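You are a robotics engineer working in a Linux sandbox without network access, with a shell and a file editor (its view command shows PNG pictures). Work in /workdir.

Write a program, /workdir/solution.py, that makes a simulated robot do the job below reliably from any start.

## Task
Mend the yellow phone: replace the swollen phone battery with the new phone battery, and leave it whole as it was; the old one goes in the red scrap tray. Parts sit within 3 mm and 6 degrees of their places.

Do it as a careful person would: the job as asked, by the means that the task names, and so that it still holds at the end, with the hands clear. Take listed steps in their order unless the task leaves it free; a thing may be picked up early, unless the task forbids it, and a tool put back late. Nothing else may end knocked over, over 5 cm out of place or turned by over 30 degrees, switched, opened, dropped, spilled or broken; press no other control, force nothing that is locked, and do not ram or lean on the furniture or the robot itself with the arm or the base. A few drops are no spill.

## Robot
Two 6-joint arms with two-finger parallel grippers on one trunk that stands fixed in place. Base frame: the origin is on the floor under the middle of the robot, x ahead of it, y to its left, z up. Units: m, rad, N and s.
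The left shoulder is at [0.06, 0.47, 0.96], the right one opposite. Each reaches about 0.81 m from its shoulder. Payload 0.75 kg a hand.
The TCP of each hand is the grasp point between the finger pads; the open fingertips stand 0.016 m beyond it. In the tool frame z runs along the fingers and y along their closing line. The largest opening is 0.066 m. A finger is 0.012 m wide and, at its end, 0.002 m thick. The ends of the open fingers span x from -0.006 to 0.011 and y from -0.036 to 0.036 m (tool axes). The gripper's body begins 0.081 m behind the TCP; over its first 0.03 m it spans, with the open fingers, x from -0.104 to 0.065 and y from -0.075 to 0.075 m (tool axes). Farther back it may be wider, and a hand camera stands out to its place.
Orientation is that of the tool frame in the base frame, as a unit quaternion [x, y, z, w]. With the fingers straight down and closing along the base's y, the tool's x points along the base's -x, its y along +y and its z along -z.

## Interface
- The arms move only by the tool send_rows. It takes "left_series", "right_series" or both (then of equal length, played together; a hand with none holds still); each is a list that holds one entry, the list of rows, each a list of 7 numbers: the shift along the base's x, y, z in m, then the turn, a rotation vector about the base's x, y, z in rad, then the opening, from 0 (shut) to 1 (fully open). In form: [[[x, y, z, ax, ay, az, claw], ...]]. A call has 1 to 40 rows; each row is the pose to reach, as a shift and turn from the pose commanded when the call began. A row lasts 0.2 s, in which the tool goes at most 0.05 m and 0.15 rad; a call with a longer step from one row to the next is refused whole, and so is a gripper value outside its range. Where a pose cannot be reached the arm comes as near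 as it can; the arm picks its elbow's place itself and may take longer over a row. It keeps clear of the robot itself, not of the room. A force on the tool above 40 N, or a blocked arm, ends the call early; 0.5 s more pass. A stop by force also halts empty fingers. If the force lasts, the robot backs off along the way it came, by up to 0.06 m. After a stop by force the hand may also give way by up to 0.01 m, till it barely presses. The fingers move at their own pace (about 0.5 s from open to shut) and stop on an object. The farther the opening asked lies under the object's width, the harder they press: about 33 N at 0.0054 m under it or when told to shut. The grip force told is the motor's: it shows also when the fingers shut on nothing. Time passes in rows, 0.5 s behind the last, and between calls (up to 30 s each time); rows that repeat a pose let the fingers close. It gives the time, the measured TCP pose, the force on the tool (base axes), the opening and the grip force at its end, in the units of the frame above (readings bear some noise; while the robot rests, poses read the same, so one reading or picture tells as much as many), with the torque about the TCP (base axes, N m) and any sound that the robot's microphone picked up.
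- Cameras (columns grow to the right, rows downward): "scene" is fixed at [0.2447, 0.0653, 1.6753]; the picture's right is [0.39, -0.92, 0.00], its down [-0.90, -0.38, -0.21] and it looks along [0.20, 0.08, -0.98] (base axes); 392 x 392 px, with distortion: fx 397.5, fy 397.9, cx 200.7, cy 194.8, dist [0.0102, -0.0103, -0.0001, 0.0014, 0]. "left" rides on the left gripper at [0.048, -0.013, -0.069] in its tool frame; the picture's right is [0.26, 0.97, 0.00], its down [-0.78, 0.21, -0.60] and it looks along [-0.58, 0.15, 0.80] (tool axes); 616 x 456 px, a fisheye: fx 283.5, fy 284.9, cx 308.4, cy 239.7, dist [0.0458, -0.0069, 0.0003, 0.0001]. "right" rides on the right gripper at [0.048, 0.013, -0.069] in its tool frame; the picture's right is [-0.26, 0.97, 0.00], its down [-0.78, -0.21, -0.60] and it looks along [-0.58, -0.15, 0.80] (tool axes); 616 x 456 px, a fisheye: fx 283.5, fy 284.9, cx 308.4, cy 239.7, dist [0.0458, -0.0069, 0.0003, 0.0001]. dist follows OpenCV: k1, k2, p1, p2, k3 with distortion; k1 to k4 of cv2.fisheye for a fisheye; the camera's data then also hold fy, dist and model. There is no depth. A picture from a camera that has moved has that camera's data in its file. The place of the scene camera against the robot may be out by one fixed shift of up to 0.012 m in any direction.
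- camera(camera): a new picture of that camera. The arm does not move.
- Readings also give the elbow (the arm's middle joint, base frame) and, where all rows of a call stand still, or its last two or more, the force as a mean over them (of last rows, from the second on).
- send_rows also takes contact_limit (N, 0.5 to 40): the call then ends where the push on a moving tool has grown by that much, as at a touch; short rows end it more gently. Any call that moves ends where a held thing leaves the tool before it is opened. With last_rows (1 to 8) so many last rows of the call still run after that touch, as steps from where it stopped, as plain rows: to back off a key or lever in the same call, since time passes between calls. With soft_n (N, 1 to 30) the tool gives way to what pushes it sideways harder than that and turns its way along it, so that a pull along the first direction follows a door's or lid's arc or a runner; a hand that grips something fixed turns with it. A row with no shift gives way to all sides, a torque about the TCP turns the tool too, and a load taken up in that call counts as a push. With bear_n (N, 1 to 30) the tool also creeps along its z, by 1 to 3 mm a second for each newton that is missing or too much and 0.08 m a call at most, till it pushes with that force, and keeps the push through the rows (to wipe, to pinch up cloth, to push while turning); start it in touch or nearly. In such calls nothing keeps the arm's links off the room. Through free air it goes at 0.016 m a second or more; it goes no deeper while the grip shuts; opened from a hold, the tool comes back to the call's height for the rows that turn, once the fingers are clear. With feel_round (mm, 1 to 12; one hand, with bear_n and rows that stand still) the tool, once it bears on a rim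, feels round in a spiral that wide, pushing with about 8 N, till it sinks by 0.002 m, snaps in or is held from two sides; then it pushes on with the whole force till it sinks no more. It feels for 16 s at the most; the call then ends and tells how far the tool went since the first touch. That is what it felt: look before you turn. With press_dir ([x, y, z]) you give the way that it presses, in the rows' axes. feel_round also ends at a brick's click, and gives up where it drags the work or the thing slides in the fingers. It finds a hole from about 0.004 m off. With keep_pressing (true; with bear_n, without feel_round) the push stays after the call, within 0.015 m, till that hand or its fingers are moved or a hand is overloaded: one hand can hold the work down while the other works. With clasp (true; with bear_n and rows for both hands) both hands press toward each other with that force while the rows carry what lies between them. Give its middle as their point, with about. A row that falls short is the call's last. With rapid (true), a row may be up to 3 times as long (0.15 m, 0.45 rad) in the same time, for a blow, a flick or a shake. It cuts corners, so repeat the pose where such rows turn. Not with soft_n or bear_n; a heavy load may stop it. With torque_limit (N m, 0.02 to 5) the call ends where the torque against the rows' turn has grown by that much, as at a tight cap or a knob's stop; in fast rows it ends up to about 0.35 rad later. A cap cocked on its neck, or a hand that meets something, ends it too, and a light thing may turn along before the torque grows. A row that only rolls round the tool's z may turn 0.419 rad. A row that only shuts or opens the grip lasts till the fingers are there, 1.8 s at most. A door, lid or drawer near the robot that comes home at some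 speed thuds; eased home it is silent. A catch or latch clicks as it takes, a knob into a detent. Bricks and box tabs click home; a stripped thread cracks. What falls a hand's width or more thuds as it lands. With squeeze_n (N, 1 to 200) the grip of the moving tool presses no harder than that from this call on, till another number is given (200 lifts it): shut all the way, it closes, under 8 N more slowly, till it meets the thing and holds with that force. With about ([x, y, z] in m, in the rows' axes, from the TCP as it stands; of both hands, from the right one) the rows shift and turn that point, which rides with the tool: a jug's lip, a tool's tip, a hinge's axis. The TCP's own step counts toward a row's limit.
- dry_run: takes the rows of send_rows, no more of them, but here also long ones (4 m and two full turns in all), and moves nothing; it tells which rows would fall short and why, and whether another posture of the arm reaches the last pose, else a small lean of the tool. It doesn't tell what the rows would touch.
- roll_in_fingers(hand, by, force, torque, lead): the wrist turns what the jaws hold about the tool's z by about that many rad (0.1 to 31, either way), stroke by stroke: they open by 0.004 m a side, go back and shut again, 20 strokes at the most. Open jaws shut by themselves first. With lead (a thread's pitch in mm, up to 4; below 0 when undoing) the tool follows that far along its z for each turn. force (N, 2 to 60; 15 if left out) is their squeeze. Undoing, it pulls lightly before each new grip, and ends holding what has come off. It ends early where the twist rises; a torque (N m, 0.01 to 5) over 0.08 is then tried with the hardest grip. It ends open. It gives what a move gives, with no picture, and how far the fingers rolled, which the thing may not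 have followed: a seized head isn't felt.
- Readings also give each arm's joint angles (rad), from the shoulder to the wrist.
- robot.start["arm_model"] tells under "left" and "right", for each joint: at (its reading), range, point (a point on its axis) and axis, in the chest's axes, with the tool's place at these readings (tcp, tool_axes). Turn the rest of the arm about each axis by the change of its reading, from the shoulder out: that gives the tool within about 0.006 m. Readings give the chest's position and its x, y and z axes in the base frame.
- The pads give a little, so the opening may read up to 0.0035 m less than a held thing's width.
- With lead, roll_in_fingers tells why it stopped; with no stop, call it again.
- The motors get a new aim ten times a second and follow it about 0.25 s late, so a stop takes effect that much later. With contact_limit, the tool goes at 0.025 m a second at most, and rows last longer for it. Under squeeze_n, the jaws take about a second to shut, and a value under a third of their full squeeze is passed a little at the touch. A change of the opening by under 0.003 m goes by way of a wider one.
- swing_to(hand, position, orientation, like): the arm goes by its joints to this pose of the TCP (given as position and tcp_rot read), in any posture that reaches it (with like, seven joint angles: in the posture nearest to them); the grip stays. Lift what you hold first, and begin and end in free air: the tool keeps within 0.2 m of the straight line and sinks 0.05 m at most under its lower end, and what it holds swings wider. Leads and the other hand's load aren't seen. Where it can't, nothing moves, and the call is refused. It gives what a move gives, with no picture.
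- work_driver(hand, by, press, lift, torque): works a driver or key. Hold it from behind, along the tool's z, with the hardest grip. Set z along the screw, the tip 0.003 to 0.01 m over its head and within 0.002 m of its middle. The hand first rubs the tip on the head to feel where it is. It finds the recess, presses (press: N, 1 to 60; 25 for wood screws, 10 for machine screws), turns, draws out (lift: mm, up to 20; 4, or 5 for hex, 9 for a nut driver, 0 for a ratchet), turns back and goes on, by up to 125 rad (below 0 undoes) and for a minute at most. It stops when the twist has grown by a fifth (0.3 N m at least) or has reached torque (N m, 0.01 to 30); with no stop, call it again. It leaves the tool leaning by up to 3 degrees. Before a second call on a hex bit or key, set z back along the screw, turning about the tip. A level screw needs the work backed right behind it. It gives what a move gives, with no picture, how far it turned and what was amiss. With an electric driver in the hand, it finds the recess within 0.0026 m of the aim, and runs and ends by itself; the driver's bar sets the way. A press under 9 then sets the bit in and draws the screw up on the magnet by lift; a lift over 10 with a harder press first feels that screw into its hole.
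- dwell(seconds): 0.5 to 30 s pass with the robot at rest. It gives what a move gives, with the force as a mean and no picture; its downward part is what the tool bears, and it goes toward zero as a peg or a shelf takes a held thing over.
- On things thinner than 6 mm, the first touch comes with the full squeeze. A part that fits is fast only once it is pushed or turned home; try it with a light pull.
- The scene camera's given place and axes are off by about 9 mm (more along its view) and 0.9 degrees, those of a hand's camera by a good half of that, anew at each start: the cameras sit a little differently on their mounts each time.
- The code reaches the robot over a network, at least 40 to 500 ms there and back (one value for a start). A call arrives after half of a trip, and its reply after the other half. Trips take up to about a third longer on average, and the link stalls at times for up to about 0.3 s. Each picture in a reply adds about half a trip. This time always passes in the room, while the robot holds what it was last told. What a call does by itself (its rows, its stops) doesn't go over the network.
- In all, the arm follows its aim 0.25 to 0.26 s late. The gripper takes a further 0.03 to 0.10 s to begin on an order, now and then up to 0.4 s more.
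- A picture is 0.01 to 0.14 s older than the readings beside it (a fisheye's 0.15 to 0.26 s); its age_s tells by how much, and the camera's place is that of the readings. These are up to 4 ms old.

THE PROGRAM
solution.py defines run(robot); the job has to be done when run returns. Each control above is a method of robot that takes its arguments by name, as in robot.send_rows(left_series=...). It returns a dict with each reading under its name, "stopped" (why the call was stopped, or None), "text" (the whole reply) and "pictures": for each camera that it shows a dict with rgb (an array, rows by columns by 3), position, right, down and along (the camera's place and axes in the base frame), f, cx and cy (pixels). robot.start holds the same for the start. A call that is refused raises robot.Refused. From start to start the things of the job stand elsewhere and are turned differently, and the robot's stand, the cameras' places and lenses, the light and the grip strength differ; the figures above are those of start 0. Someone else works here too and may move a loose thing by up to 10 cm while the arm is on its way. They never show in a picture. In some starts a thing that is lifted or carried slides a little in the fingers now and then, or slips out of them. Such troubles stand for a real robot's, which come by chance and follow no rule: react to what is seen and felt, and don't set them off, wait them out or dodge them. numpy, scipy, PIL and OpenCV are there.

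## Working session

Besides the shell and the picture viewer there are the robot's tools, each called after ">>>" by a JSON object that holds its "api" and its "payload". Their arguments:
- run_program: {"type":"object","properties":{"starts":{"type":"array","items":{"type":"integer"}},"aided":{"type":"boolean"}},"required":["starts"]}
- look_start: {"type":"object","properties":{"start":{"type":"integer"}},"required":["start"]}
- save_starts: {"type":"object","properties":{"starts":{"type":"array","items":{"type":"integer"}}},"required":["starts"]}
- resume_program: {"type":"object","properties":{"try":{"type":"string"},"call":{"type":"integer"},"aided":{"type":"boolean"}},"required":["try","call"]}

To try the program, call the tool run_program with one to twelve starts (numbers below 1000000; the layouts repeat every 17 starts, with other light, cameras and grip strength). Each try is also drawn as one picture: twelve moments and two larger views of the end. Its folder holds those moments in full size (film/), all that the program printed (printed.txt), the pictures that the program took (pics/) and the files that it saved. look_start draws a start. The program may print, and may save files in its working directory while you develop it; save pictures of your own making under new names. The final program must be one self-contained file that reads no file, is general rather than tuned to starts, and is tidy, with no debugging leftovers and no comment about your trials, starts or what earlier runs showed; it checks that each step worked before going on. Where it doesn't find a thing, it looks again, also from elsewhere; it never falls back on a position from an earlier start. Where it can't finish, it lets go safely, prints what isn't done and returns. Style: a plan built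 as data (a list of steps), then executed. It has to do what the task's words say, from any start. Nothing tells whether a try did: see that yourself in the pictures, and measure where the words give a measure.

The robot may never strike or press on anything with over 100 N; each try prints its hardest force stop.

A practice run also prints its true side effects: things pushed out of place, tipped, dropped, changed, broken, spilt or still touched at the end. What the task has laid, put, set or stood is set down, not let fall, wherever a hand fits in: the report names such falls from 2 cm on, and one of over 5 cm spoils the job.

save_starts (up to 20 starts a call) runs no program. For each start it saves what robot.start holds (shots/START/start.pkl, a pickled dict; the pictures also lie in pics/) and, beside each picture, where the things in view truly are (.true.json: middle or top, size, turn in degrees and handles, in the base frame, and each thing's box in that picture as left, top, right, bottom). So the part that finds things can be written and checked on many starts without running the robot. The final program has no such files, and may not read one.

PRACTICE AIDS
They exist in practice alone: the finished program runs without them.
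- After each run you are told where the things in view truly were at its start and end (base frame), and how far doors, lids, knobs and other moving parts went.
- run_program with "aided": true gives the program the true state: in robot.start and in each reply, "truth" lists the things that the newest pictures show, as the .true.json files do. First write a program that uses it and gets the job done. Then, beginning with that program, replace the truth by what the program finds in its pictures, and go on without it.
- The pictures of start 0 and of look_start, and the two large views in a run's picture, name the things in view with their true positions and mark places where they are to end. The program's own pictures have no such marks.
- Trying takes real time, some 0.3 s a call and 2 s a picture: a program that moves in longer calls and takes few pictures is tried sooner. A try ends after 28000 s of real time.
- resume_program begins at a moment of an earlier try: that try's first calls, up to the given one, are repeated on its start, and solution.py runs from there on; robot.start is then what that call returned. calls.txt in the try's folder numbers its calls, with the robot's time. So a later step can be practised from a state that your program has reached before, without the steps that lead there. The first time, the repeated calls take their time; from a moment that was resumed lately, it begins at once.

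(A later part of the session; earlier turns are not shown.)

```bash
cd /workdir && cat src/e_job.py
```

```text
# ---------------------------------------------------------------- the job

CAMERA = frame((-43.6, -12.7, 83.9), Rotation.align_vectors(
    [(0.5773, 0.1528, -0.8021), (-0.2558, 0.9667, 0)], [(0, 0, 1), (1, 0, 0)])[0].as_matrix())
DECK = 20.0         # height of the phone's deck above the table
CARRY = 43.0        # height of a carried part's underside above the table
TRAVEL = 60.0       # height of the empty fingertips above the table
RIGHT_HAND_ASIDE = pose(300, -200, 985)
FINGER_VIEWS = [pose(404, 192, 987, yaw=-60, pitch=-35), pose(400, 260, 1000, yaw=-85, pitch=-50),
                pose(420, 300, 1000, pitch=-30)]
LOOKOUT_HEIGHT = 135.0
LOOKOUTS = [(460, 160), (380, 40), (400, 300), (490, 40), (540, 300), (420, 430), (310, 170), (300, -30)]
PARKING = {COVER: (0, 150), COIL: (-100, 100), CONNECTOR: (10, 78), OLD_BATTERY: (-115, 165), NEW_BATTERY: (-115, 165)}
PUSH = 13.0         # N, to take a part home
ATTEMPTS = 10


def sits(part, offset, within=2.0):
    """Whether a part with this offset from its place is down in it."""
    return norm(offset[:2, 3]) < within and offset[2, 3] < part.snug and slant(offset) < 3 and abs(heading(offset)) < 4


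class Job:
    def __init__(self, robot):
        self.robot, self.arm = robot, Arm(robot, "left")
        self.mount = CAMERA
        self.places = {}    # where each thing was last seen
        self.fitted = [OLD_BATTERY, CONNECTOR, COIL]    # the parts inside the phone
        self.held, self.in_hand = None, None
        self.vain_searches, self.vain_grasps = 0, 0

    # -- looking

    def view(self):
        hand = self.arm.hand
        picture = self.robot.camera(camera="left")["pictures"]["left"]
        return View(picture, hand @ self.mount, [(hand, finger) for finger in finger_solids(self.arm.gap)])

    def load(self):
        return [(self.arm.hand @ self.in_hand, self.held.solid)] if self.held else []

    def home(self, part):
        return self.places[PHONE] @ part.home

    def place_of(self, part):
        return self.home(part) if part in self.fitted else self.places[part]

    def remember(self, thing, place, view):
        """Notes where a thing is. The phone, open or closed, lies level and so tells how the hand is tilted."""
        if thing is PHONE or PHONE not in self.places:
            seen = inv(view.camera) @ place
            self.arm.level(place[:3, 2])
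            camera = self.arm.hand @ self.mount
            view.solids = [(camera @ inv(view.camera) @ at, planes) for at, planes in view.solids]
            view.camera, place = camera, camera @ seen
        self.places[thing] = place

    def see_phone(self, view):
        """Measures the pose of the open phone."""
        guess = self.places[PHONE]
        solids = self.load() + [(guess, solid) for solid in PHONE_SOLIDS]
        solids += [(guess @ part.home, part.solid) for part in self.fitted]
        match = view.refine(PHONE.edges, guess, (4, 4, 4, 3, 3, 3), solids, reaches=(12, 8, 4, 2, 2))
        if match.agree < 0.88:
            match = view.search(PHONE, [match.place] + [raised(guess, z) for z in (-6, 0, 6)], 20, 5, solids)
        if match.agree < PHONE.likeness:
            raise Setback("the phone is not seen clearly")
        self.remember(PHONE, match.place, view)

    def see_in_phone(self, part):
        """Takes a picture and tells how a part lies against its place in the phone."""
        view = self.view()
        if part is not COVER:
            self.see_phone(view)
        match = view.refine(part.edges, self.home(part), (3, 3, 3, 3, 3, 5), reaches=(8, 5, 3, 2))
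        if match.agree < 0.85:
            match = view.best(part, [match.place] + view.scan(part.edges, self.home(part), 15, (-10, -5, 0, 5, 10)))
        if not match.shows(part):
            self.places.pop(part, None)
            raise Setback(f"the {part.name} is not seen in the phone")
        self.places[part] = match.place
        return inv(self.home(part)) @ match.place

    def see_held(self, view):
        """Measures anew how the part sits between the fingers, and tells whether it could."""
        part, guess = self.held, self.arm.hand @ self.in_hand
        match = view.refine(part.edges, guess, (3, 1.5, 2, 1.5, 3, 1.5), reaches=(8, 5, 3, 2))
        if match.agree < part.likeness + 0.08:
            starts = [start for pitch in (0, -12, 12) for start in view.scan(part.edges, guess @ pose(pitch=pitch), 20, [0])]
            match = max(match, view.best(part, starts), key=lambda match: match.support)
        if match.shows(part):
            self.in_hand = inv(self.arm.hand) @ match.place
        return match.shows(part)

    def see_loose(self, thing, guesses, radius, turn):
        """Takes a picture and looks for a thing round the guesses; one that is not there is forgotten."""
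        view = self.view()
        match = view.search(thing, guesses, radius, turn, self.load())
        if match.shows(thing) and -15 < match.place[2, 3] - thing.height - TABLE < (12 if thing is TRAY else 55):
            self.remember(thing, match.place, view)
        else:
            self.places.pop(thing, None)
        return thing in self.places

    def confirm(self, thing):
        if not self.see_loose(thing, [self.places[thing]], 30, 30):
            raise Setback(f"the {thing.name} is not where it should be")

    def scout(self, thing, spot, height, radius):
        """Goes over a spot and looks for a thing round it, at any height at which it may lie."""
        self.travel(self.leaned(self.facing(*spot, self.clear_height() if self.held else TABLE + height)))
        rests = [0] if thing is TRAY else [0, 8, 16, 24, 32]
        guesses = [pose(*spot, TABLE + thing.height + rest, pitch=pitch) for rest in rests for pitch in {thing.lolls, 0}]
        return self.see_loose(thing, guesses, radius, thing.turn)

    def find(self, thing):
        """Finds a thing whose place is not known. What a lookout shows is checked from right above it.

        After a search in vain, the next one is made from a little aside.
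        """
        if thing in self.places:
            return
        aside = apply(pose(yaw=137 * self.vain_searches), (35 * min(self.vain_searches, 1), 0, 0))[:2]
        for spot in [self.arm.hand[:2, 3], *LOOKOUTS]:
            if (self.scout(thing, spot + aside, LOOKOUT_HEIGHT, 190)
                    and self.scout(thing, self.places.pop(thing)[:2, 3], LOOKOUT_HEIGHT - 40, 60)):
                return
        self.vain_searches += 1
        raise Setback(f"the {thing.name} is not found")

    # -- moving

    def facing(self, x, y, z):
        """A pose of the hand, turned a good way towards the line from the shoulder."""
        ahead, left, _ = np.subtract((x, y, z), self.arm.shoulder)
        return pose(x, y, z, yaw=0.6 * np.degrees(np.arctan2(left, ahead)))

    def leaned(self, goal, most=40):
        """The pose, leaned forward as far as the arm needs to reach it."""
        for lean in range(0, most + 1, 2):
            if self.arm.reaches(goal @ pose(pitch=-lean)):
                return goal @ pose(pitch=-lean)
        raise Setback("out of reach")

    def clear_height(self):
        """The height at which the hand passes over everything; a part is carried no higher than it must be."""
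        return TABLE + (CARRY + self.held.height - self.in_hand[2, 3] if self.held else TRAVEL)

    def travel(self, goal):
        """Goes up, across and down to a pose."""
        arm, height = self.arm, self.clear_height()
        stride = 15 if self.held else 25
        if arm.off(goal)[0] > 12:
            if arm.hand[2, 3] < height - 5:
                arm.steer(raised(arm.hand, height - arm.hand[2, 3]), stride)
            arm.steer(raised(goal, max(height - goal[2, 3], 0)), stride)
        if arm.off(goal)[1] > 12:
            arm.steer(raised(goal, 5), stride=10)
        arm.settle(goal)

    def holding(self, place):
        """The hand's pose that puts the held part at a place."""
        return place @ inv(self.in_hand)

    # -- handling

    def approach(self, part, lean):
        """Brings the open fingers over a part, looking anew at each stage, and returns the pose to grasp it."""
        arm, (x, depth) = self.arm, part.grip
        opening = min(part.width + (5 if self.vain_grasps % 2 else 10), FULL_OPENING)

        def grasp_pose():
            return self.leaned(self.place_of(part) @ pose(x, 0, -depth, pitch=-lean), most=30)

        for clearance in (30, 12, 12, 12, 12):
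            self.travel(raised(grasp_pose(), depth + clearance))
            if arm.opening != opening:
                arm.open_to(opening)
            if part in self.fitted:
                self.see_phone(self.view())
            else:
                self.confirm(part)
            aside, above, turned = arm.off(grasp_pose())
            if above < depth + 20 and aside < 3.5 and turned < 1.5:
                return grasp_pose()
        raise Setback(f"the hand does not get over the {part.name}")

    def take(self, part, lean=0.0):
        if self.held is part:
            return
        if part not in self.fitted:
            self.find(part)
        arm, grasp = self.arm, self.approach(part, lean)
        place = self.place_of(part)
        for _ in range(3):
            arm.lower(grasp, guided=part.grip[1] + 1)
            if arm.off(grasp)[1] > -1.7:
                break
            arm.rise(5)
        if abs(arm.off(grasp)[1]) > 2:
            self.vain_grasps += 1
            raise Setback(f"the fingers do not get round the {part.name}")
        self.in_hand = inv(arm.hand) @ place
        self.in_hand[1, 3] = 0
        arm.open_to(0)
        if abs(arm.gap - (part.width - 1)) > 3:
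            raise Setback(f"the fingers missed the {part.name}")
        self.held, arm.holds, self.vain_grasps = part, part.width, 0
        self.places.pop(part, None)
        if part in self.fitted:
            self.fitted.remove(part)
        arm.rise(max(TABLE + CARRY + part.height - place[2, 3], 12))
        self.see_held(self.view())

    def let_go(self, room=9):
        arm, part = self.arm, self.held
        self.places[part] = arm.hand @ self.in_hand
        self.held, arm.holds = None, 0.0
        arm.ease()
        arm.open_to(part.width + room)
        arm.rise(part.grip[1] + 25)

    def set_down(self, place, room=9):
        """Lowers the held part at a place till it touches, and lets go."""
        goal = self.holding(place)
        self.travel(raised(goal, 16))
        if not self.arm.lower(goal, guided=-20, press_on=12):
            raise Setback(f"nothing is felt under the {self.held.name}")
        self.let_go(room)

    def parking_spot(self, part):
        return levelled(self.places[PHONE]) @ pose(*PARKING[part], part.height - DECK)

    def place_in_tray(self):
        """Where the old battery's top is to be: at the tray's near end, turned towards the shoulder."""
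        tray = levelled(self.places[TRAY])
        x, y, _ = tray[:3, 3] - self.arm.shoulder
        turn = np.clip(np.degrees(np.arctan2(y, x)) - heading(tray), -22, 22)
        return tray @ pose(-8, 0.18 * turn, 4 - TRAY.height + OLD_BATTERY.height, yaw=turn)

    def lies_in_tray(self, part):
        x, y, z = (inv(self.places[TRAY]) @ self.places[part])[:3, 3]
        return abs(x) < TRAY.length / 2 - 15 and abs(y) < TRAY.width / 2 - 15 and z < -5 and slant(self.places[part]) < 12

    def held_against_home(self):
        """Takes a picture and tells how the held part stands against its place. The cover hides the phone."""
        view = self.view()
        if not self.see_held(view):
            raise Setback(f"the {self.held.name} is not seen in the hand")
        if self.held is not COVER:
            self.see_phone(view)
        return inv(self.home(self.held)) @ self.arm.hand @ self.in_hand

    def insert(self, part):
        """Lowers the held part into its place; where it catches, it is lifted a little and aimed anew."""
        arm = self.arm
        arm.latched = False
        for clearance in (14, 8, 8, 8):
            self.travel(self.holding(raised(self.home(part), part.guided + clearance)))
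            self.held_against_home()
            aside, _, turned = arm.off(self.holding(self.home(part)))
            if aside < 3 and turned < 1.2:
                break
        aim = np.zeros(2)
        for _ in range(8):
            arm.lower(self.holding(self.home(part) @ pose(*aim)), guided=part.guided, press_on=3)
            offset = self.held_against_home()
            if arm.latched or sits(part, offset, within=1.6):
                return
            aim = -np.clip(offset[:2, 3], -0.3, 0.3)
            arm.ease()
            arm.rise(part.guided + 3 - offset[2, 3])
            if arm.off(self.holding(self.home(part)))[2] > 1.5:
                self.travel(self.holding(raised(self.home(part), part.guided + 8)))
        raise Setback(f"the {part.name} does not go in")

    def push_home(self, part):
        """Presses on a part with the closed fingertips."""
        arm, spot = self.arm, self.home(part) @ pose(part.grip[0])
        arm.open_to(0)
        self.travel(raised(spot, 14))
        arm.lower(spot, guided=3, press_on=3)
        arm.press(PUSH)
        if not arm.latched:
            arm.press(2 * PUSH)
        arm.ease()
        arm.rise(25)
        arm.open_to(part.width + 10)

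    def recover(self, *doubtful):
        """After a setback: lets go of what is not properly held, lifts the hand and forgets doubtful places."""
        arm = self.arm
        for thing in doubtful:
            self.places.pop(thing, None)
        arm.ease()
        if not arm.holds:
            self.held = None
            if arm.opening == 0 and arm.gap > 5:
                arm.open_to(arm.gap + 9)
        arm.steer(raised(arm.hand, max(self.clear_height() - arm.hand[2, 3], 0)), stride=8)

    def leave(self):
        """Puts down what is in the hand and takes the hand away."""
        if self.held:
            self.set_down(self.parking_spot(self.held))
        self.withdraw()

    # -- the steps of the plan; each can be begun again after a setback

    def clear_right_hand(self):
        right = Arm(self.robot, "right")
        right.steer(RIGHT_HAND_ASIDE, stride=25)
        if right.off(RIGHT_HAND_ASIDE)[0] > 40:
            raise Setback("the right hand is still in the way")

    def calibrate_camera(self):
        """Learns how the camera sits on the hand from the fingers' outline against a bright ground."""
        shifts = np.stack(np.meshgrid(*[np.arange(-15, 15.1, 1.5)] * 3), axis=-1).reshape(-1, 1, 3)
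        self.arm.open_to(50)
        for goal in FINGER_VIEWS:
            self.arm.steer(goal, stride=25)
            view = self.view()
            view.camera, view.solids = CAMERA, []
            edges = finger_edges(self.arm.gap)
            outer, inner = (view.sample("light", view.project(edges["at"] + shifts + way * edges["fall"]))
                            for way in (-0.8, 0.8))
            guess = pose(*shifts[np.tanh((outer - inner) / 30).sum(axis=1).argmax(), 0])
            match = view.refine(edges, guess, (4, 4, 4, 0.5, 0.5, 0.5))
            if match.agree > 0.8:
                self.mount = inv(match.place) @ CAMERA
                return
        raise Setback("the fingers are not seen clearly")

    def find_phone(self):
        self.travel(self.facing(*LOOKOUTS[0], TABLE + LOOKOUT_HEIGHT))
        self.find(COVER)
        self.places[PHONE] = self.places[COVER] @ inv(COVER.home)

    def park(self, part):
        self.take(part)
        self.set_down(self.parking_spot(part))
        self.places[part] = self.places[part] @ pose(pitch=part.lolls)
        self.confirm(part)

    def scrap(self, part):
        if part not in self.fitted and not self.held:
            self.find(part)
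        self.find(TRAY)
        if part in self.places and self.lies_in_tray(part):
            return
        self.take(part, lean=min(slant(self.leaned(raised(self.place_in_tray(), 30))), 26))
        for _ in range(3):
            self.travel(self.leaned(self.holding(raised(self.place_in_tray(), CARRY - 4)), most=34))
            self.see_held(self.view())
            self.confirm(TRAY)
            if self.arm.off(self.holding(self.place_in_tray()))[0] < 8:
                break
        else:
            raise Setback("the hand does not get over the tray")
        goal = self.leaned(self.holding(raised(self.place_in_tray(), 30)), most=34)
        self.set_down(raised(goal @ self.in_hand, -30), room=6)
        self.places[part] = levelled(self.places[part])
        self.confirm(part)
        if not self.lies_in_tray(part):
            raise Setback(f"the {part.name} does not lie in the tray")

    def fit(self, part):
        self.take(part)
        self.insert(part)
        if not part.snaps:
            self.arm.press(PUSH)
        self.let_go()
        offset = self.see_in_phone(part)
        if part.snaps and norm(offset[:2, 3]) < 2.5 and abs(heading(offset)) < 5:
            self.push_home(part)
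            offset = self.see_in_phone(part)
        if not sits(part, offset) or part.snaps and not self.arm.latched:
            raise Setback(f"the {part.name} does not sit right")
        self.fitted.append(part)

    def withdraw(self):
        self.arm.steer(raised(self.arm.hand, 120))


PLAN = [
    ("move the right hand aside", Job.clear_right_hand),
    ("calibrate the hand's camera", Job.calibrate_camera),
    ("find the phone", Job.find_phone),
    ("take off the back cover", Job.park, COVER),
    ("take out the charging coil plate", Job.park, COIL),
    ("unplug the battery connector", Job.park, CONNECTOR),
    ("put the swollen battery in the scrap tray", Job.scrap, OLD_BATTERY),
    ("fit the new battery", Job.fit, NEW_BATTERY),
    ("plug in the battery connector", Job.fit, CONNECTOR),
    ("fit the charging coil plate", Job.fit, COIL),
    ("snap on the back cover", Job.fit, COVER),
    ("take the hand away", Job.withdraw),
]


def carry_out(job, title, action, *things):
    """Runs one step, again after each setback, and tells whether it got done."""
    for attempt in range(ATTEMPTS):
        try:
            if attempt:
                job.recover(*((*things, TRAY) if attempt > 1 else ()))
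            action(job, *things)
            return True
        except (Setback, job.robot.Refused) as trouble:
            print(f"{title}: {trouble}")
    return False


def run(robot):
    job = Job(robot)
    for number, step in enumerate(PLAN):
        if not carry_out(job, *step):
            carry_out(job, "let go safely", lambda job: (job.recover(), job.leave()))
            print("Not done:", "; ".join(title for title, *_ in PLAN[number:]))
            return
    print("The battery is replaced and the phone is closed.")
```

```bash
cd /workdir && cat src/d_arm.py
```

```text
# ---------------------------------------------------------------- arm

TIPS = pose(z=16, pitch=180)    # the hand's frame in the tool frame
FULL_OPENING = 66.0
WRIST_BEHIND_TIPS = 216.0
EASY_REACH = 588.0              # from shoulder to wrist
JOINTS = [0, 1, 3, 4, 5, 6]     # the readings that belong to real joints
TRIM_JOINTS = [1, 3, 4, 5]      # the shoulder's lift and the wrist, which has little friction
FRICTION = np.array([4.5, 14, 8, 2, 2.5, 4.5]) / 1000      # how far a joint's aim leads before it moves
SAG = np.array([0, 0, -21, 4, 10, -2]) / 1000
STIFFNESS = np.array([200, 200, 200, 80, 80, 30]) * 1000.0  # N mm per rad


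class Arm:
    """Steers a soft arm by its readings and makes up for the friction in its joints."""

    def __init__(self, robot, side):
        self.robot, self.side = robot, side
        model = robot.start["arm_model"][side]
        chest = np.array(robot.start["chest position"])
        self.rest_angles = np.array(model["at"])[JOINTS]
        self.pivots = (np.array(model["point"])[JOINTS] + chest) * 1000
        self.axes = np.array(model["axis"])[JOINTS]
        self.axes /= norm(self.axes, axis=1, keepdims=True)
        tool_axes = Rotation.from_matrix(np.array(model["tool_axes"]).T).as_matrix()
        self.rest_pose = frame((np.array(model["tcp"]) + chest) * 1000, tool_axes) @ TIPS
        self.shoulder = self.pivots[1]
        self.tilt = np.eye(4)       # how the true hand is turned against the one that is read
        self.slack = np.zeros(6)    # how far each aim leads its joint, within the friction
        self.strain = np.zeros(6)   # and beyond it, in touch with something
        self.holds = 0.0            # width of the thing between the fingers
        self.latched = False    # whether a snap was heard, and no pop since
        self.note(robot.start)
        self.opening = min(self.gap, FULL_OPENING)

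    def note(self, reply):
        side = self.side
        axes = Rotation.from_quat(reply[side + "_tcp_rot"]).as_matrix()
        self.read = frame(np.array(reply[side + "_position"]) * 1000, axes) @ TIPS
        self.gap = reply[side + "_finger_gap"] * 1000
        self.force = np.array(reply[side + "_ft_force"])
        self.angles = self.solve(self.read, np.array(reply[side + "_joint angles"])[JOINTS])
        self.stopped = reply.get("stopped")
        for sound in re.findall(r"snap|pop", " ".join(re.findall(r"^heard.*", reply.get("text", ""), re.M))):
            self.latched = sound == "snap"

    @property
    def hand(self):
        return self.read @ self.tilt

    def forward(self, angles):
        """The hand's pose and Jacobian."""
        chain, axes, pivots = np.eye(4), [], []
        for axis, pivot, change in zip(self.axes, self.pivots, angles - self.rest_angles):
            axes.append(chain[:3, :3] @ axis)
            pivots.append(apply(chain, pivot))
            turn = Rotation.from_rotvec(axis * change).as_matrix()
            chain = chain @ frame(pivot - turn @ pivot, turn)
        hand = chain @ self.rest_pose
        return hand, np.c_[np.cross(axes, hand[:3, 3] - pivots), axes].T

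    def solve(self, goal, angles):
        for _ in range(15):
            hand, jacobian = self.forward(angles)
            step = np.linalg.solve(jacobian, difference(goal, hand))
            angles = angles + step / max(1, norm(step) / 0.4)
            if norm(step) < 1e-5:
                break
        return angles

    def reaches(self, goal):
        return norm(apply(goal, UP * WRIST_BEHIND_TIPS) - self.shoulder) < EASY_REACH

    def level(self, normal):
        """Learns the hand's tilt from the normal at which something level was seen."""
        turn = Rotation.from_rotvec(np.cross(normal, UP)).as_matrix()
        self.tilt = frame((0, 0, 0), self.read[:3, :3].T @ turn @ self.hand[:3, :3])

    def drive(self, jump, change, stride, rests=1):
        """Shifts the joints' aims at once by jump, then by change along a straight line that eases out."""
        before = self.angles
        aim = before + self.slack + self.strain + SAG
        start, first, last = (self.forward(aim + shift)[0] @ inv(TIPS) for shift in (0, jump, jump + change))
        first, last = difference(first, start), difference(last, start)
        span = last - first
        count = int(np.clip(np.ceil(1.5 * max(norm(span[:3]) / stride, norm(span[3:]) / 0.09)), 1, 36))
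        shares = [1 - (1 - i / count) ** 1.5 for i in range(0 if jump.any() else 1, count + 1)] + [1] * rests
        rows = [[*(step[:3] / 1000), *step[3:], self.opening / FULL_OPENING]
                for step in (first + share * span for share in shares)]
        self.note(self.robot.send_rows(**{self.side + "_series": [np.array(rows).tolist()]}))
        moved = self.angles - before
        lead = self.slack + self.strain + jump + change - moved
        lead = np.where(abs(moved) > 0.06, 0.7 * FRICTION * np.sign(moved), lead) * (not self.stopped)
        self.slack = np.clip(lead, -FRICTION, FRICTION)
        self.strain = lead - self.slack
        if self.gap < self.holds - 5:
            self.holds = 0.0
            raise Setback("the part slipped out of the fingers")

    def steer(self, goal, stride=15.0, trim=False):
        """One move towards a pose of the hand; trim leaves the stiff base and elbow joints alone."""
        goal = goal @ inv(self.tilt)
        if trim:
            weights = np.array([1, 1, 1, 8, 8, 60])
            jacobian = self.forward(self.angles)[1][:, TRIM_JOINTS] * weights[:, None]
            change = np.zeros(6)
            change[TRIM_JOINTS] = np.linalg.lstsq(jacobian, difference(goal, self.read) * weights, rcond=None)[0]
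        else:
            change = self.solve(goal, self.angles) - self.angles
        way = np.sign(change) * (abs(change) > 0.1 * FRICTION)
        jump = way * np.maximum(0.75 * FRICTION - way * self.slack, 0)
        self.drive(jump, change * abs(way), stride)

    def off(self, goal):
        """How far the hand is from a pose: sideways, above it, and in degrees."""
        rest = difference(goal, self.hand)
        return norm(rest[:2]), -rest[2], np.degrees(norm(rest[3:]))

    def settle(self, goal):
        """Brings the hand roughly to a pose in free air, with all joints."""
        for _ in range(5):
            aside, above, turned = self.off(goal)
            if aside < 2.5 and -2.5 < above < 5 and turned < 1:
                return
            self.steer(goal, stride=6)

    def lower(self, goal, guided, press_on=0.0):
        """Comes straight down to a pose, or press_on beyond it, and tells whether it touched something.

        Before the last guided mm it waits till it is well in line.
        """
        self.strain = np.zeros(6)
        free_force, waits = None, 0
        for _ in range(40):
            aside, above, _ = self.off(goal)
            if above + press_on < 0.7:
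                return False
            step = np.clip(0.6 * (above + press_on), 1.0, 4.0)
            if guided < above < guided + step + 1 and aside > 0.7 and waits < 4:
                step, waits = 0.0, waits + 1
            self.steer(raised(goal, above - step), stride=2.5, trim=True)
            sank = above - self.off(goal)[1]
            if self.stopped or self.force[2] > (6 if free_force is None else free_force + 3):
                return True
            if sank > 1:
                free_force = self.force[2] if free_force is None else min(free_force, self.force[2]) + 0.3
        return True

    def press(self, force):
        """Pushes straight down till the arm bears this force."""
        for _ in range(8):
            missing = min(force - self.force[2], 7)
            if missing < 1.5 or self.stopped:
                return
            torques = self.forward(self.angles)[1].T @ np.r_[-missing * UP, 0, 0, 0]
            self.drive(np.zeros(6), torques / STIFFNESS, stride=5)

    def ease(self):
        """Takes the push off what the hand touches."""
        self.drive(np.zeros(6), -self.strain - self.slack / 2, stride=12)
        self.strain = np.zeros(6)

    def rise(self, by):
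        """Goes straight up, pulling harder step by step where something holds fast."""
        goal = raised(self.hand, by)
        start = self.hand[2, 3]
        for _ in range(8):
            if self.hand[2, 3] > start + 3 or self.force[2] < -30:
                break
            self.steer(raised(self.hand, 6), stride=4)
        if self.hand[2, 3] <= start + 3:
            raise Setback("the hand does not come free")
        if self.off(goal)[1] < -4:
            self.steer(goal, stride=10)

    def open_to(self, opening):
        self.opening = min(opening, FULL_OPENING)
        self.drive(np.zeros(6), np.zeros(6), stride=1, rests=3)
```

```bash
cd /workdir && cat src/a_geometry.py src/b_models.py
```

```text
"""Replace the swollen battery of the yellow phone.

The left hand does the work and finds everything with its own camera, by fitting
edge models of the things to the pictures. Lengths are in mm, angles in rad
unless a name says degrees; a pose is a 4 x 4 matrix.
"""
import re
from dataclasses import dataclass

import cv2
import numpy as np
from numpy.linalg import inv, norm
from scipy.ndimage import map_coordinates
from scipy.spatial.transform import Rotation

UP = np.array([0.0, 0.0, 1.0])
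TABLE = 760.0


class Setback(Exception):
    """An attempt failed; another one may succeed."""


# ---------------------------------------------------------------- poses

def pose(x=0.0, y=0.0, z=0.0, yaw=0.0, pitch=0.0, roll=0.0):
    """A pose from a position and angles in degrees."""
    return frame((x, y, z), Rotation.from_euler("ZYX", [yaw, pitch, roll], degrees=True).as_matrix())


def frame(position, axes):
    result = np.eye(4)
    result[:3, :3], result[:3, 3] = axes, position
    return result


def twist(vector):
    return frame(vector[:3], Rotation.from_rotvec(vector[3:]).as_matrix())


def apply(transform, points):
    return np.asarray(points) @ transform[:3, :3].T + transform[:3, 3]


def difference(goal, now):
    """The shift and the rotation vector, in base axes, that lead from now to goal."""
    turn = Rotation.from_matrix(goal[:3, :3] @ now[:3, :3].T).as_rotvec()
    return np.r_[goal[:3, 3] - now[:3, 3], turn]


def raised(place, by):
    return pose(z=by) @ place


def heading(place):
    return np.degrees(np.arctan2(place[1, 0], place[0, 0]))


def slant(place):
    return np.degrees(np.arccos(np.clip(place[2, 2], -1, 1)))


def levelled(place):
    return pose(*place[:3, 3], yaw=heading(place))


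# ---------------------------------------------------------------- shapes

# An edge point: where it is, the way the edge runs, the way in which the picture's
# channel falls, and that channel. On a side wall it is the "foot", the "top", or a "brim",
# a top that shows only against what lies behind it.
EDGE = np.dtype([("at", float, 3), ("along", float, 3), ("fall", float, 3), ("channel", "U6"), ("wall", "U4")])


def line(start, end, fall, channel, count, wall=""):
    start, end = np.array(start, float), np.array(end, float)
    along = (end - start) / norm(end - start)
    return [(start + (end - start) * (i + 0.5) / count, along, fall, channel, wall) for i in range(count)]


def rectangle(xs, ys, z, channel, counts, sign=1, corner=1.5, wall=""):
    """Edges of a patch that stands out in the channel (sign 1) or lacks it (sign -1)."""
    (x0, x1), (y0, y1), edges = xs, ys, []
    for y, way in ((y0, -sign), (y1, sign)):
        edges += line((x0 + corner, y, z), (x1 - corner, y, z), (0, way, 0), channel, counts[0], wall)
    for x, way in ((x0, -sign), (x1, sign)):
        edges += line((x, y0 + corner, z), (x, y1 - corner, z), (way, 0, 0), channel, counts[1], wall)
    return edges


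def outline(length, width, z, channel, counts, **details):
    return rectangle((-length / 2, length / 2), (-width / 2, width / 2), z, channel, counts, **details)


def ellipse(middle, a, b, channel, count, sign=1):
    edges = []
    for angle in (np.arange(count) + 0.5) * 2 * np.pi / count:
        along = np.array([-a * np.sin(angle), b * np.cos(angle), 0])
        along /= norm(along)
        at = np.add(middle, (a * np.cos(angle), b * np.sin(angle), 0))
        edges.append((at, along, sign * np.cross(along, UP), channel, ""))
    return edges


def stroke(start, end, width, channel, count):
    across = np.cross(np.subtract(end, start), UP)
    across /= norm(across)
    return [edge for way in (across, -across)
            for edge in line(start + way * width / 2, end + way * width / 2, way, channel, count)]


def box(xs, ys, zs):
    """A solid as rows (normal, offset) of the planes that bound it."""
    return np.c_[np.vstack([-np.eye(3), np.eye(3)]), [-xs[0], -ys[0], -zs[0], xs[1], ys[1], zs[1]]]


def finger_solids(gap, margin=1.2):
    """The two tapered fingers in the hand's frame: origin between the tips, z up along the fingers."""
    return [np.array([[0, 0, -1, margin], [-1, 0, -0.205, 4.74 + margin], [1, 0, -0.361, 4.74 + margin],
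                      [0, -side, 0.1, margin - gap / 2], [0, side, -0.436, gap / 2 + 2.15 + margin]])
            for side in (-1, 1)]


def finger_edges(gap):
    edges = []
    for side in (-1, 1):
        y = side * (gap / 2 + 0.06)
        edges += line((4.74, y, 0), (26.75, y + side * 6.1, 61), (-1, side, 0), "light", 16)
        edges += line((-3.5, y, 0), (3.5, y, 0), (0, side, 1), "light", 6)
        edges += line((-4.74, y + side * 2.15, 0), (-14.16, y + side * 22.2, 46), (1, -side, 0), "light", 16)
    return np.array(edges, EDGE)


@dataclass(eq=False)
class Thing:
    """Its origin is the middle of its top; x points to the phone's camera end."""
    name: str
    size: tuple
    edges: list
    seat: float = 0.0       # x of its place in the phone
    floor: float = 0.0      # height of its underside above the phone's deck
    grip: tuple = (0, 0)    # x of the grasp, and how far the tips reach below the top
    guided: float = 0.0     # below this height over its place it has no room sideways
    snug: float = 2.0       # below this height it has found its way in
    snaps: bool = False
    turn: float = 90.0      # degrees by which it may be turned from the base's x
    lolls: float = 0.0      # pitch in degrees at which it lies on a table
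    likeness: float = 0.76  # share of its edges that a picture has to bear out
    colour: str = ""        # channel in which the rear of its top stands out, where edges alone could mislead

    def __post_init__(self):
        self.edges = np.array(self.edges, EDGE)
        self.length, self.width, self.height = self.size
        self.home = pose(self.seat, 0, self.floor + self.height)
        self.solid = box((-self.length / 2 - 1, self.length / 2 + 1), (-self.width / 2 - 1, self.width / 2 + 1),
                         (-self.height, 0.5))


PHONE = Thing("phone", (183.2, 83.2, 20), (
    outline(183.2, 83.2, -12.66, "light", (24, 10), corner=5)
    + line((-56, 29, 0), (56, 29, 0), (0, -1, 0), "light", 20)
    + line((-56, -29, 0), (56, -29, 0), (0, 1, 0), "light", 20)
    + rectangle((64.1, 75.3), (-21.8, 21.8), -0.6, "blue", (4, 10))
    + rectangle((-75.3, -64.1), (-21.8, 21.8), -0.6, "blue", (4, 10))
    + rectangle((39.03, 56.41), (-22.53, -4.17), 3.31, "light", (5, 5))))
PHONE_SOLIDS = [box((-63, 63), (-28, 28), (-10, -0.5)), box((42, 58), (0, 22), (0, 9))]

COVER = Thing("back cover", (128, 58, 13), (
    outline(128, 58, 0, "yellow", (26, 12), corner=6.5, wall="top")
    + [edge for x in -5.64 - 8.06 * np.arange(6)
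       for edge in rectangle((x - 1.21, x + 1.21), (-18.13, 18.13), 0, "yellow", (0, 5), sign=-1)]
    + rectangle((41.47, 58.82), (-2.35, 23.79), 0, "yellow", (5, 6), sign=-1)),
    grip=(0, 8.5), guided=10, snug=2.5, snaps=True, turn=180)

COIL = Thing("charging coil plate", (30, 49, 9), (
    outline(29.85, 49, 0, "light", (8, 10))
    + ellipse((0, 0, 0.2), 13.22, 17.81, "warm", 24) + ellipse((0, 0, 0.2), 6.4, 8.64, "warm", 12, sign=-1)),
    seat=-11, grip=(0, 5), guided=7, likeness=0.66)

CONNECTOR = Thing("battery connector", (21, 24, 8), (
    rectangle((-10, 11.15), (-12.03, 12.03), 0, "warm", (8, 0), wall="top")
    + line((11.15, -10.5, 0), (11.15, 10.5, 0), (1, 0, 0), "warm", 8, wall="top")
    + rectangle((0.22, 10.5), (-7.16, 7.16), 0.33, "warm", (5, 0), sign=-1)
    + line((0.22, -5.7, 0.33), (0.22, 5.7, 0.33), (1, 0, 0), "warm", 8)),
    seat=22, floor=3, grip=(4, 3.5), guided=5, snug=3.6, snaps=True,
    turn=180, lolls=-17, likeness=0.8, colour="orange")

OLD_BATTERY = Thing("swollen battery", (62, 40, 7), (
    outline(61.8, 39.5, -0.7, "light", (8, 5), corner=4, wall="top")
    + ellipse((-11, -7.4, 0), 8.3, 8.9, "light", 14, sign=-1)
    + [edge for x in (-1, 1) for y in (-1, 1)
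       for edge in stroke((3.3 * x, 2.7 * y, 0), (16.4 * x, 13.3 * y, 0), 2.3, "warm", 6)]),
    seat=-11, grip=(0, 4.5), likeness=0.6)

NEW_BATTERY = Thing("new battery", (62, 40, 7), (
    outline(62, 40, 0, "green", (24, 16), corner=3, wall="top")
    + outline(62, 40, -7, "green", (24, 16), corner=3, wall="foot")),
    seat=-11, grip=(0, 4.5), guided=5, likeness=0.66)

TRAY = Thing("scrap tray", (115, 92, 28), (
    outline(115, 92, 0, "red", (22, 18), corner=12, wall="brim")
    + outline(110, 87, -28, "red", (22, 0), corner=12, wall="foot")
    + line((-57.3, -33, -6.1), (-57.3, 33, -6.1), (-1, 0, 0), "red", 18, wall="foot")),
    turn=45)
```

```bash
cd /workdir && cat src/c_vision.py; cat dev/ev.sh dev/lg.sh
```

```text
# ---------------------------------------------------------------- vision

CHANNELS = {
    "light": lambda r, g, b: 60 * np.log((r + g + b) / 3 + 12),
    "yellow": lambda r, g, b: (r + g) / 2 - b,
    "warm": lambda r, g, b: r - (g + b) / 2,
    "orange": lambda r, g, b: np.minimum(r - 1.45 * g, 3.3 * g - r),
    "red": lambda r, g, b: np.maximum(r - 1.7 * g, -5),
    "green": lambda r, g, b: np.maximum(g - np.maximum(r, b), -5),
    "blue": lambda r, g, b: b - r,
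}


@dataclass
class Match:
    place: np.ndarray
    shown: float    # share of the model's edge points that are in plain view
    agree: float    # share of those at which the picture has that edge
    count: int      # their number

    @property
    def support(self):
        return (self.agree - 0.5) * self.count ** 0.5

    def shows(self, thing):
        return self.shown > 0.45 and self.count >= 24 and self.agree > thing.likeness


class View:
    """A picture of the hand's fisheye camera, with the camera's pose and what may block its sight."""

    def __init__(self, picture, camera, solids=()):
        self.rgb = np.asarray(picture["rgb"], np.float32)
        self.focal = np.array([picture["f"], picture["fy"]])
        self.centre = np.array([picture["cx"], picture["cy"]])
        self.lens = np.r_[np.asarray(picture["dist"])[::-1], 1]
        self.camera, self.solids, self.channels = camera, list(solids), {}

    def channel(self, name):
        if name not in self.channels:
            self.channels[name] = cv2.GaussianBlur(CHANNELS[name](*cv2.split(self.rgb)), (0, 0), 0.8)
        return self.channels[name]

    def sample(self, name, pixels):
        return map_coordinates(self.channel(name), [pixels[..., 1], pixels[..., 0]], order=1, mode="nearest")

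    def project(self, points):
        local = apply(inv(self.camera), points)
        radius = np.hypot(local[..., 0], local[..., 1]) + 1e-9
        angle = np.arctan2(radius, local[..., 2])
        return local[..., :2] * (angle * np.polyval(self.lens, angle ** 2) / radius)[..., None] * self.focal + self.centre

    def in_sight(self, points, solids=()):
        """Which points lie in the picture with no solid before them."""
        pixels = self.project(points)
        clear = np.all((pixels > 4) & (pixels < np.array(self.rgb.shape[1::-1]) - 5), axis=1)
        clear &= norm(pixels - self.centre, axis=1) < 0.5 * self.rgb.shape[1]
        rays = points - self.camera[:3, 3]
        short_of_point = 1 - 1 / norm(rays, axis=1)
        for place, planes in [*self.solids, *solids]:
            normals = planes[:, :3] @ place[:3, :3].T
            rate = rays @ normals.T + 1e-9
            crossing = (planes[:, 3] + normals @ (place[:3, 3] - self.camera[:3, 3])) / rate
            enters = np.where(rate < 0, crossing, 0).max(axis=1)
            leaves = np.where(rate > 0, crossing, np.inf).min(axis=1)
            clear &= (enters > leaves) | (enters > short_of_point)
        return clear

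    def distinct(self, edges, place):
        """Leaves out the edges of walls that face away or are seen too flatly to tell top from foot."""
        sight = apply(inv(place), self.camera[:3, 3]) - edges["at"]
        facing = (sight * edges["fall"]).sum(axis=1) / norm(sight, axis=1)
        wall = edges["wall"]
        return (wall == "") | ((wall != "brim") & (facing > 0.2)) | ((wall != "foot") & (facing < 0.03))

    def trace(self, edges, place, reach):
        """Looks across each edge point for the picture's edge: its pixel, the normal, and whether there is one."""
        pixels = self.project(apply(place, edges["at"]))
        along = self.project(apply(place, edges["at"] + 0.1 * edges["along"])) - pixels
        along /= norm(along, axis=1, keepdims=True)
        normals = np.c_[-along[:, 1], along[:, 0]]
        falls = self.project(apply(place, edges["at"] + 0.1 * edges["fall"])) - pixels
        normals *= np.sign((falls * normals).sum(axis=1, keepdims=True))
        offsets = np.arange(-reach - 1, reach + 1.1, 0.5)
        profiles = np.zeros((len(edges), len(offsets)))
        for name in set(edges["channel"]):
            own = edges["channel"] == name
            across = pixels[own, None] + normals[own, None] * offsets[:, None]
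            profiles[own] = np.mean([self.sample(name, across + k * along[own, None]) for k in (-1, 0, 1)], axis=0)
        drop = profiles[:, :-2] - profiles[:, 2:]
        before, middle, after = drop[:, :-2], drop[:, 1:-1], drop[:, 2:]
        peaks = np.where((middle >= before) & (middle > after) & (middle > 3), middle, 0)
        offsets = offsets[2:-2]
        best = np.arange(len(edges)), (peaks * np.exp(-0.5 * (offsets / reach) ** 2)).argmax(axis=1)
        bend = np.minimum(before[best] - 2 * middle[best] + after[best], -1e-6)
        found = peaks[best] > 0
        shift = np.where(found, offsets[best[1]] + 0.25 * (before[best] - after[best]) / bend, 0)
        return pixels + normals * shift[:, None], normals, found

    def refine(self, edges, guess, spread, solids=(), reaches=(6, 4, 2, 2)):
        """Fits a pose to the picture. The spread tells how far off the guess may be, in mm and degrees."""
        scale = np.r_[spread[:3], np.radians(spread[3:])]
        state = np.zeros(6)
        for reach in reaches:
            place = guess @ twist(state * scale)
            usable = edges[self.distinct(edges, place)]
            shown = usable[self.in_sight(apply(place, usable["at"]), solids)]
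            if len(shown) < 8:
                return Match(guess, 0.0, 0.0, 8)
            pixels, normals, found = self.trace(shown, place, reach)

            def misses(trial):
                points = apply(guess @ twist(trial * scale), shown["at"])
                return ((self.project(points) - pixels) * normals).sum(axis=1)

            for _ in range(4):
                miss = misses(state)
                slopes = np.array([misses(state + 1e-3 * axis) - miss for axis in np.eye(6)]) * 1e3
                weighted = slopes * found / (1 + (miss / max(0.4, reach / 5)) ** 2)
                state -= np.linalg.solve(weighted @ slopes.T + 0.5 * np.eye(6), weighted @ miss + 0.5 * state)
        agree = np.mean(found & (abs(misses(state)) < 1))
        return Match(guess @ twist(state * scale), len(shown) / len(usable), agree, len(shown))

    def slopes_on_plane(self, name, middle, cells, cell):
        """The channel's direction of rise over a level square, nought where it is flat or unseen."""
        steps = np.arange(-cells, cells + 1) * cell
        points = middle + np.stack(np.meshgrid(steps, steps, [0.0], indexing="ij"), axis=-1).reshape(-1, 3)
        shape = len(steps), len(steps)
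        values = cv2.GaussianBlur(self.sample(name, self.project(points)).reshape(shape), (0, 0), 0.8)
        slopes = np.array(np.gradient(values))
        return slopes / np.hypot(norm(slopes, axis=0), 4) * self.in_sight(points).reshape(shape)

    def scan(self, edges, guess, radius, yaws, count=3, cell=1.5):
        """The most likely poses within a radius of the guess, at its height and turned by one of the yaws."""
        cells = int(radius / cell)
        rim = int(norm(edges["at"], axis=1).max() / cell) + 2
        size, planes = 2 * cells + 1, {}
        best, best_yaw = np.zeros((size, size), np.float32), np.zeros((size, size))
        for yaw in yaws:
            axes = pose(yaw=yaw)[:3, :3] @ guess[:3, :3]
            usable = edges[(edges["wall"] != "foot") | self.distinct(edges, frame(guess[:3, 3], axes))]
            score = np.zeros_like(best)
            for at, fall, name in zip(usable["at"] @ axes.T, usable["fall"] @ axes.T, usable["channel"]):
                key = name, 4 * round(at[2] / 4)
                if key not in planes:
                    planes[key] = self.slopes_on_plane(name, guess[:3, 3] + key[1] * UP, cells + rim, cell)
                i, j = rim + np.rint(at[:2] / cell).astype(int)
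                window = planes[key][:, i:i + size, j:j + size]
                score -= window[0] * float(fall[0]) + window[1] * float(fall[1])
            score /= len(usable)
            best_yaw[score > best] = yaw
            best = np.maximum(best, score)
        places = []
        while len(places) < count and best.max() > 0.2:
            i, j = np.unravel_index(best.argmax(), best.shape)
            shift = np.array([i - cells, j - cells, 0]) * cell
            places.append(frame(guess[:3, 3] + shift, pose(yaw=best_yaw[i, j])[:3, :3] @ guess[:3, :3]))
            best[max(i - 6, 0):i + 7, max(j - 6, 0):j + 7] = 0
        return places

    def best(self, thing, starts, solids=()):
        """The best fit from any of the starts. Stripes can hold a fit a step off, so it is also tried shifted."""
        def top(places):
            matches = [self.refine(thing.edges, place, (4, 4, 5, 3, 3, 5), solids) for place in places]
            return max(matches, key=lambda match: match.support, default=Match(None, 0.0, 0.0, 0))

        match = top(starts)
        return top(match.place @ pose(x) for x in (0, -8, 8)) if match.agree > 0.4 else match

    def search(self, thing, guesses, radius, turn, solids=()):
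        """The best match of a thing within a radius and so many degrees of the guesses."""
        step = min(10, 250 / thing.length)
        yaws = np.arange(-int(turn / step), int(turn / step) + 1) * step
        starts = [start for guess in guesses for start in self.scan(thing.edges, guess, radius, yaws, 12 if thing.colour else 4)]
        if thing.colour:
            rear = [(-thing.length / 4, y * thing.width, 0) for y in (-0.3, -0.15, 0, 0.15, 0.3)]
            starts = [start for start in starts if self.sample(thing.colour, self.project(apply(start, rear))).min() > 0]
        starts.append(self.refine(thing.edges, guesses[0], (6, 6, 5, 3, 3, 3), solids, reaches=(16, 10, 6, 3)).place)
        return self.best(thing, starts, solids)
#!/bin/bash
for r in /workdir/runs/$1*; do echo -n "${r#/workdir/runs/}: "; grep -E "== step|heard|SETB" $r/log.txt | sed -E 's/.*== step ([0-9]+).*/|\1/; s/.*!! ([0-9]+).*heard: ([a-z, ]+).*/\2@\1/; s/.*SETBACK.*/X/' | tr '\n' ' ' | sed 's/|0 |1 |2 //'; echo; done
#!/bin/bash
grep -v '^      [St][0-9]' /workdir/runs/$1*/log.txt | sed -E 's/ +/ /g; s/0000000+[0-9]//; s/99999+[0-9]//; s/\[ /[/g; s/ \]/]/g' | cut -c1-170
```

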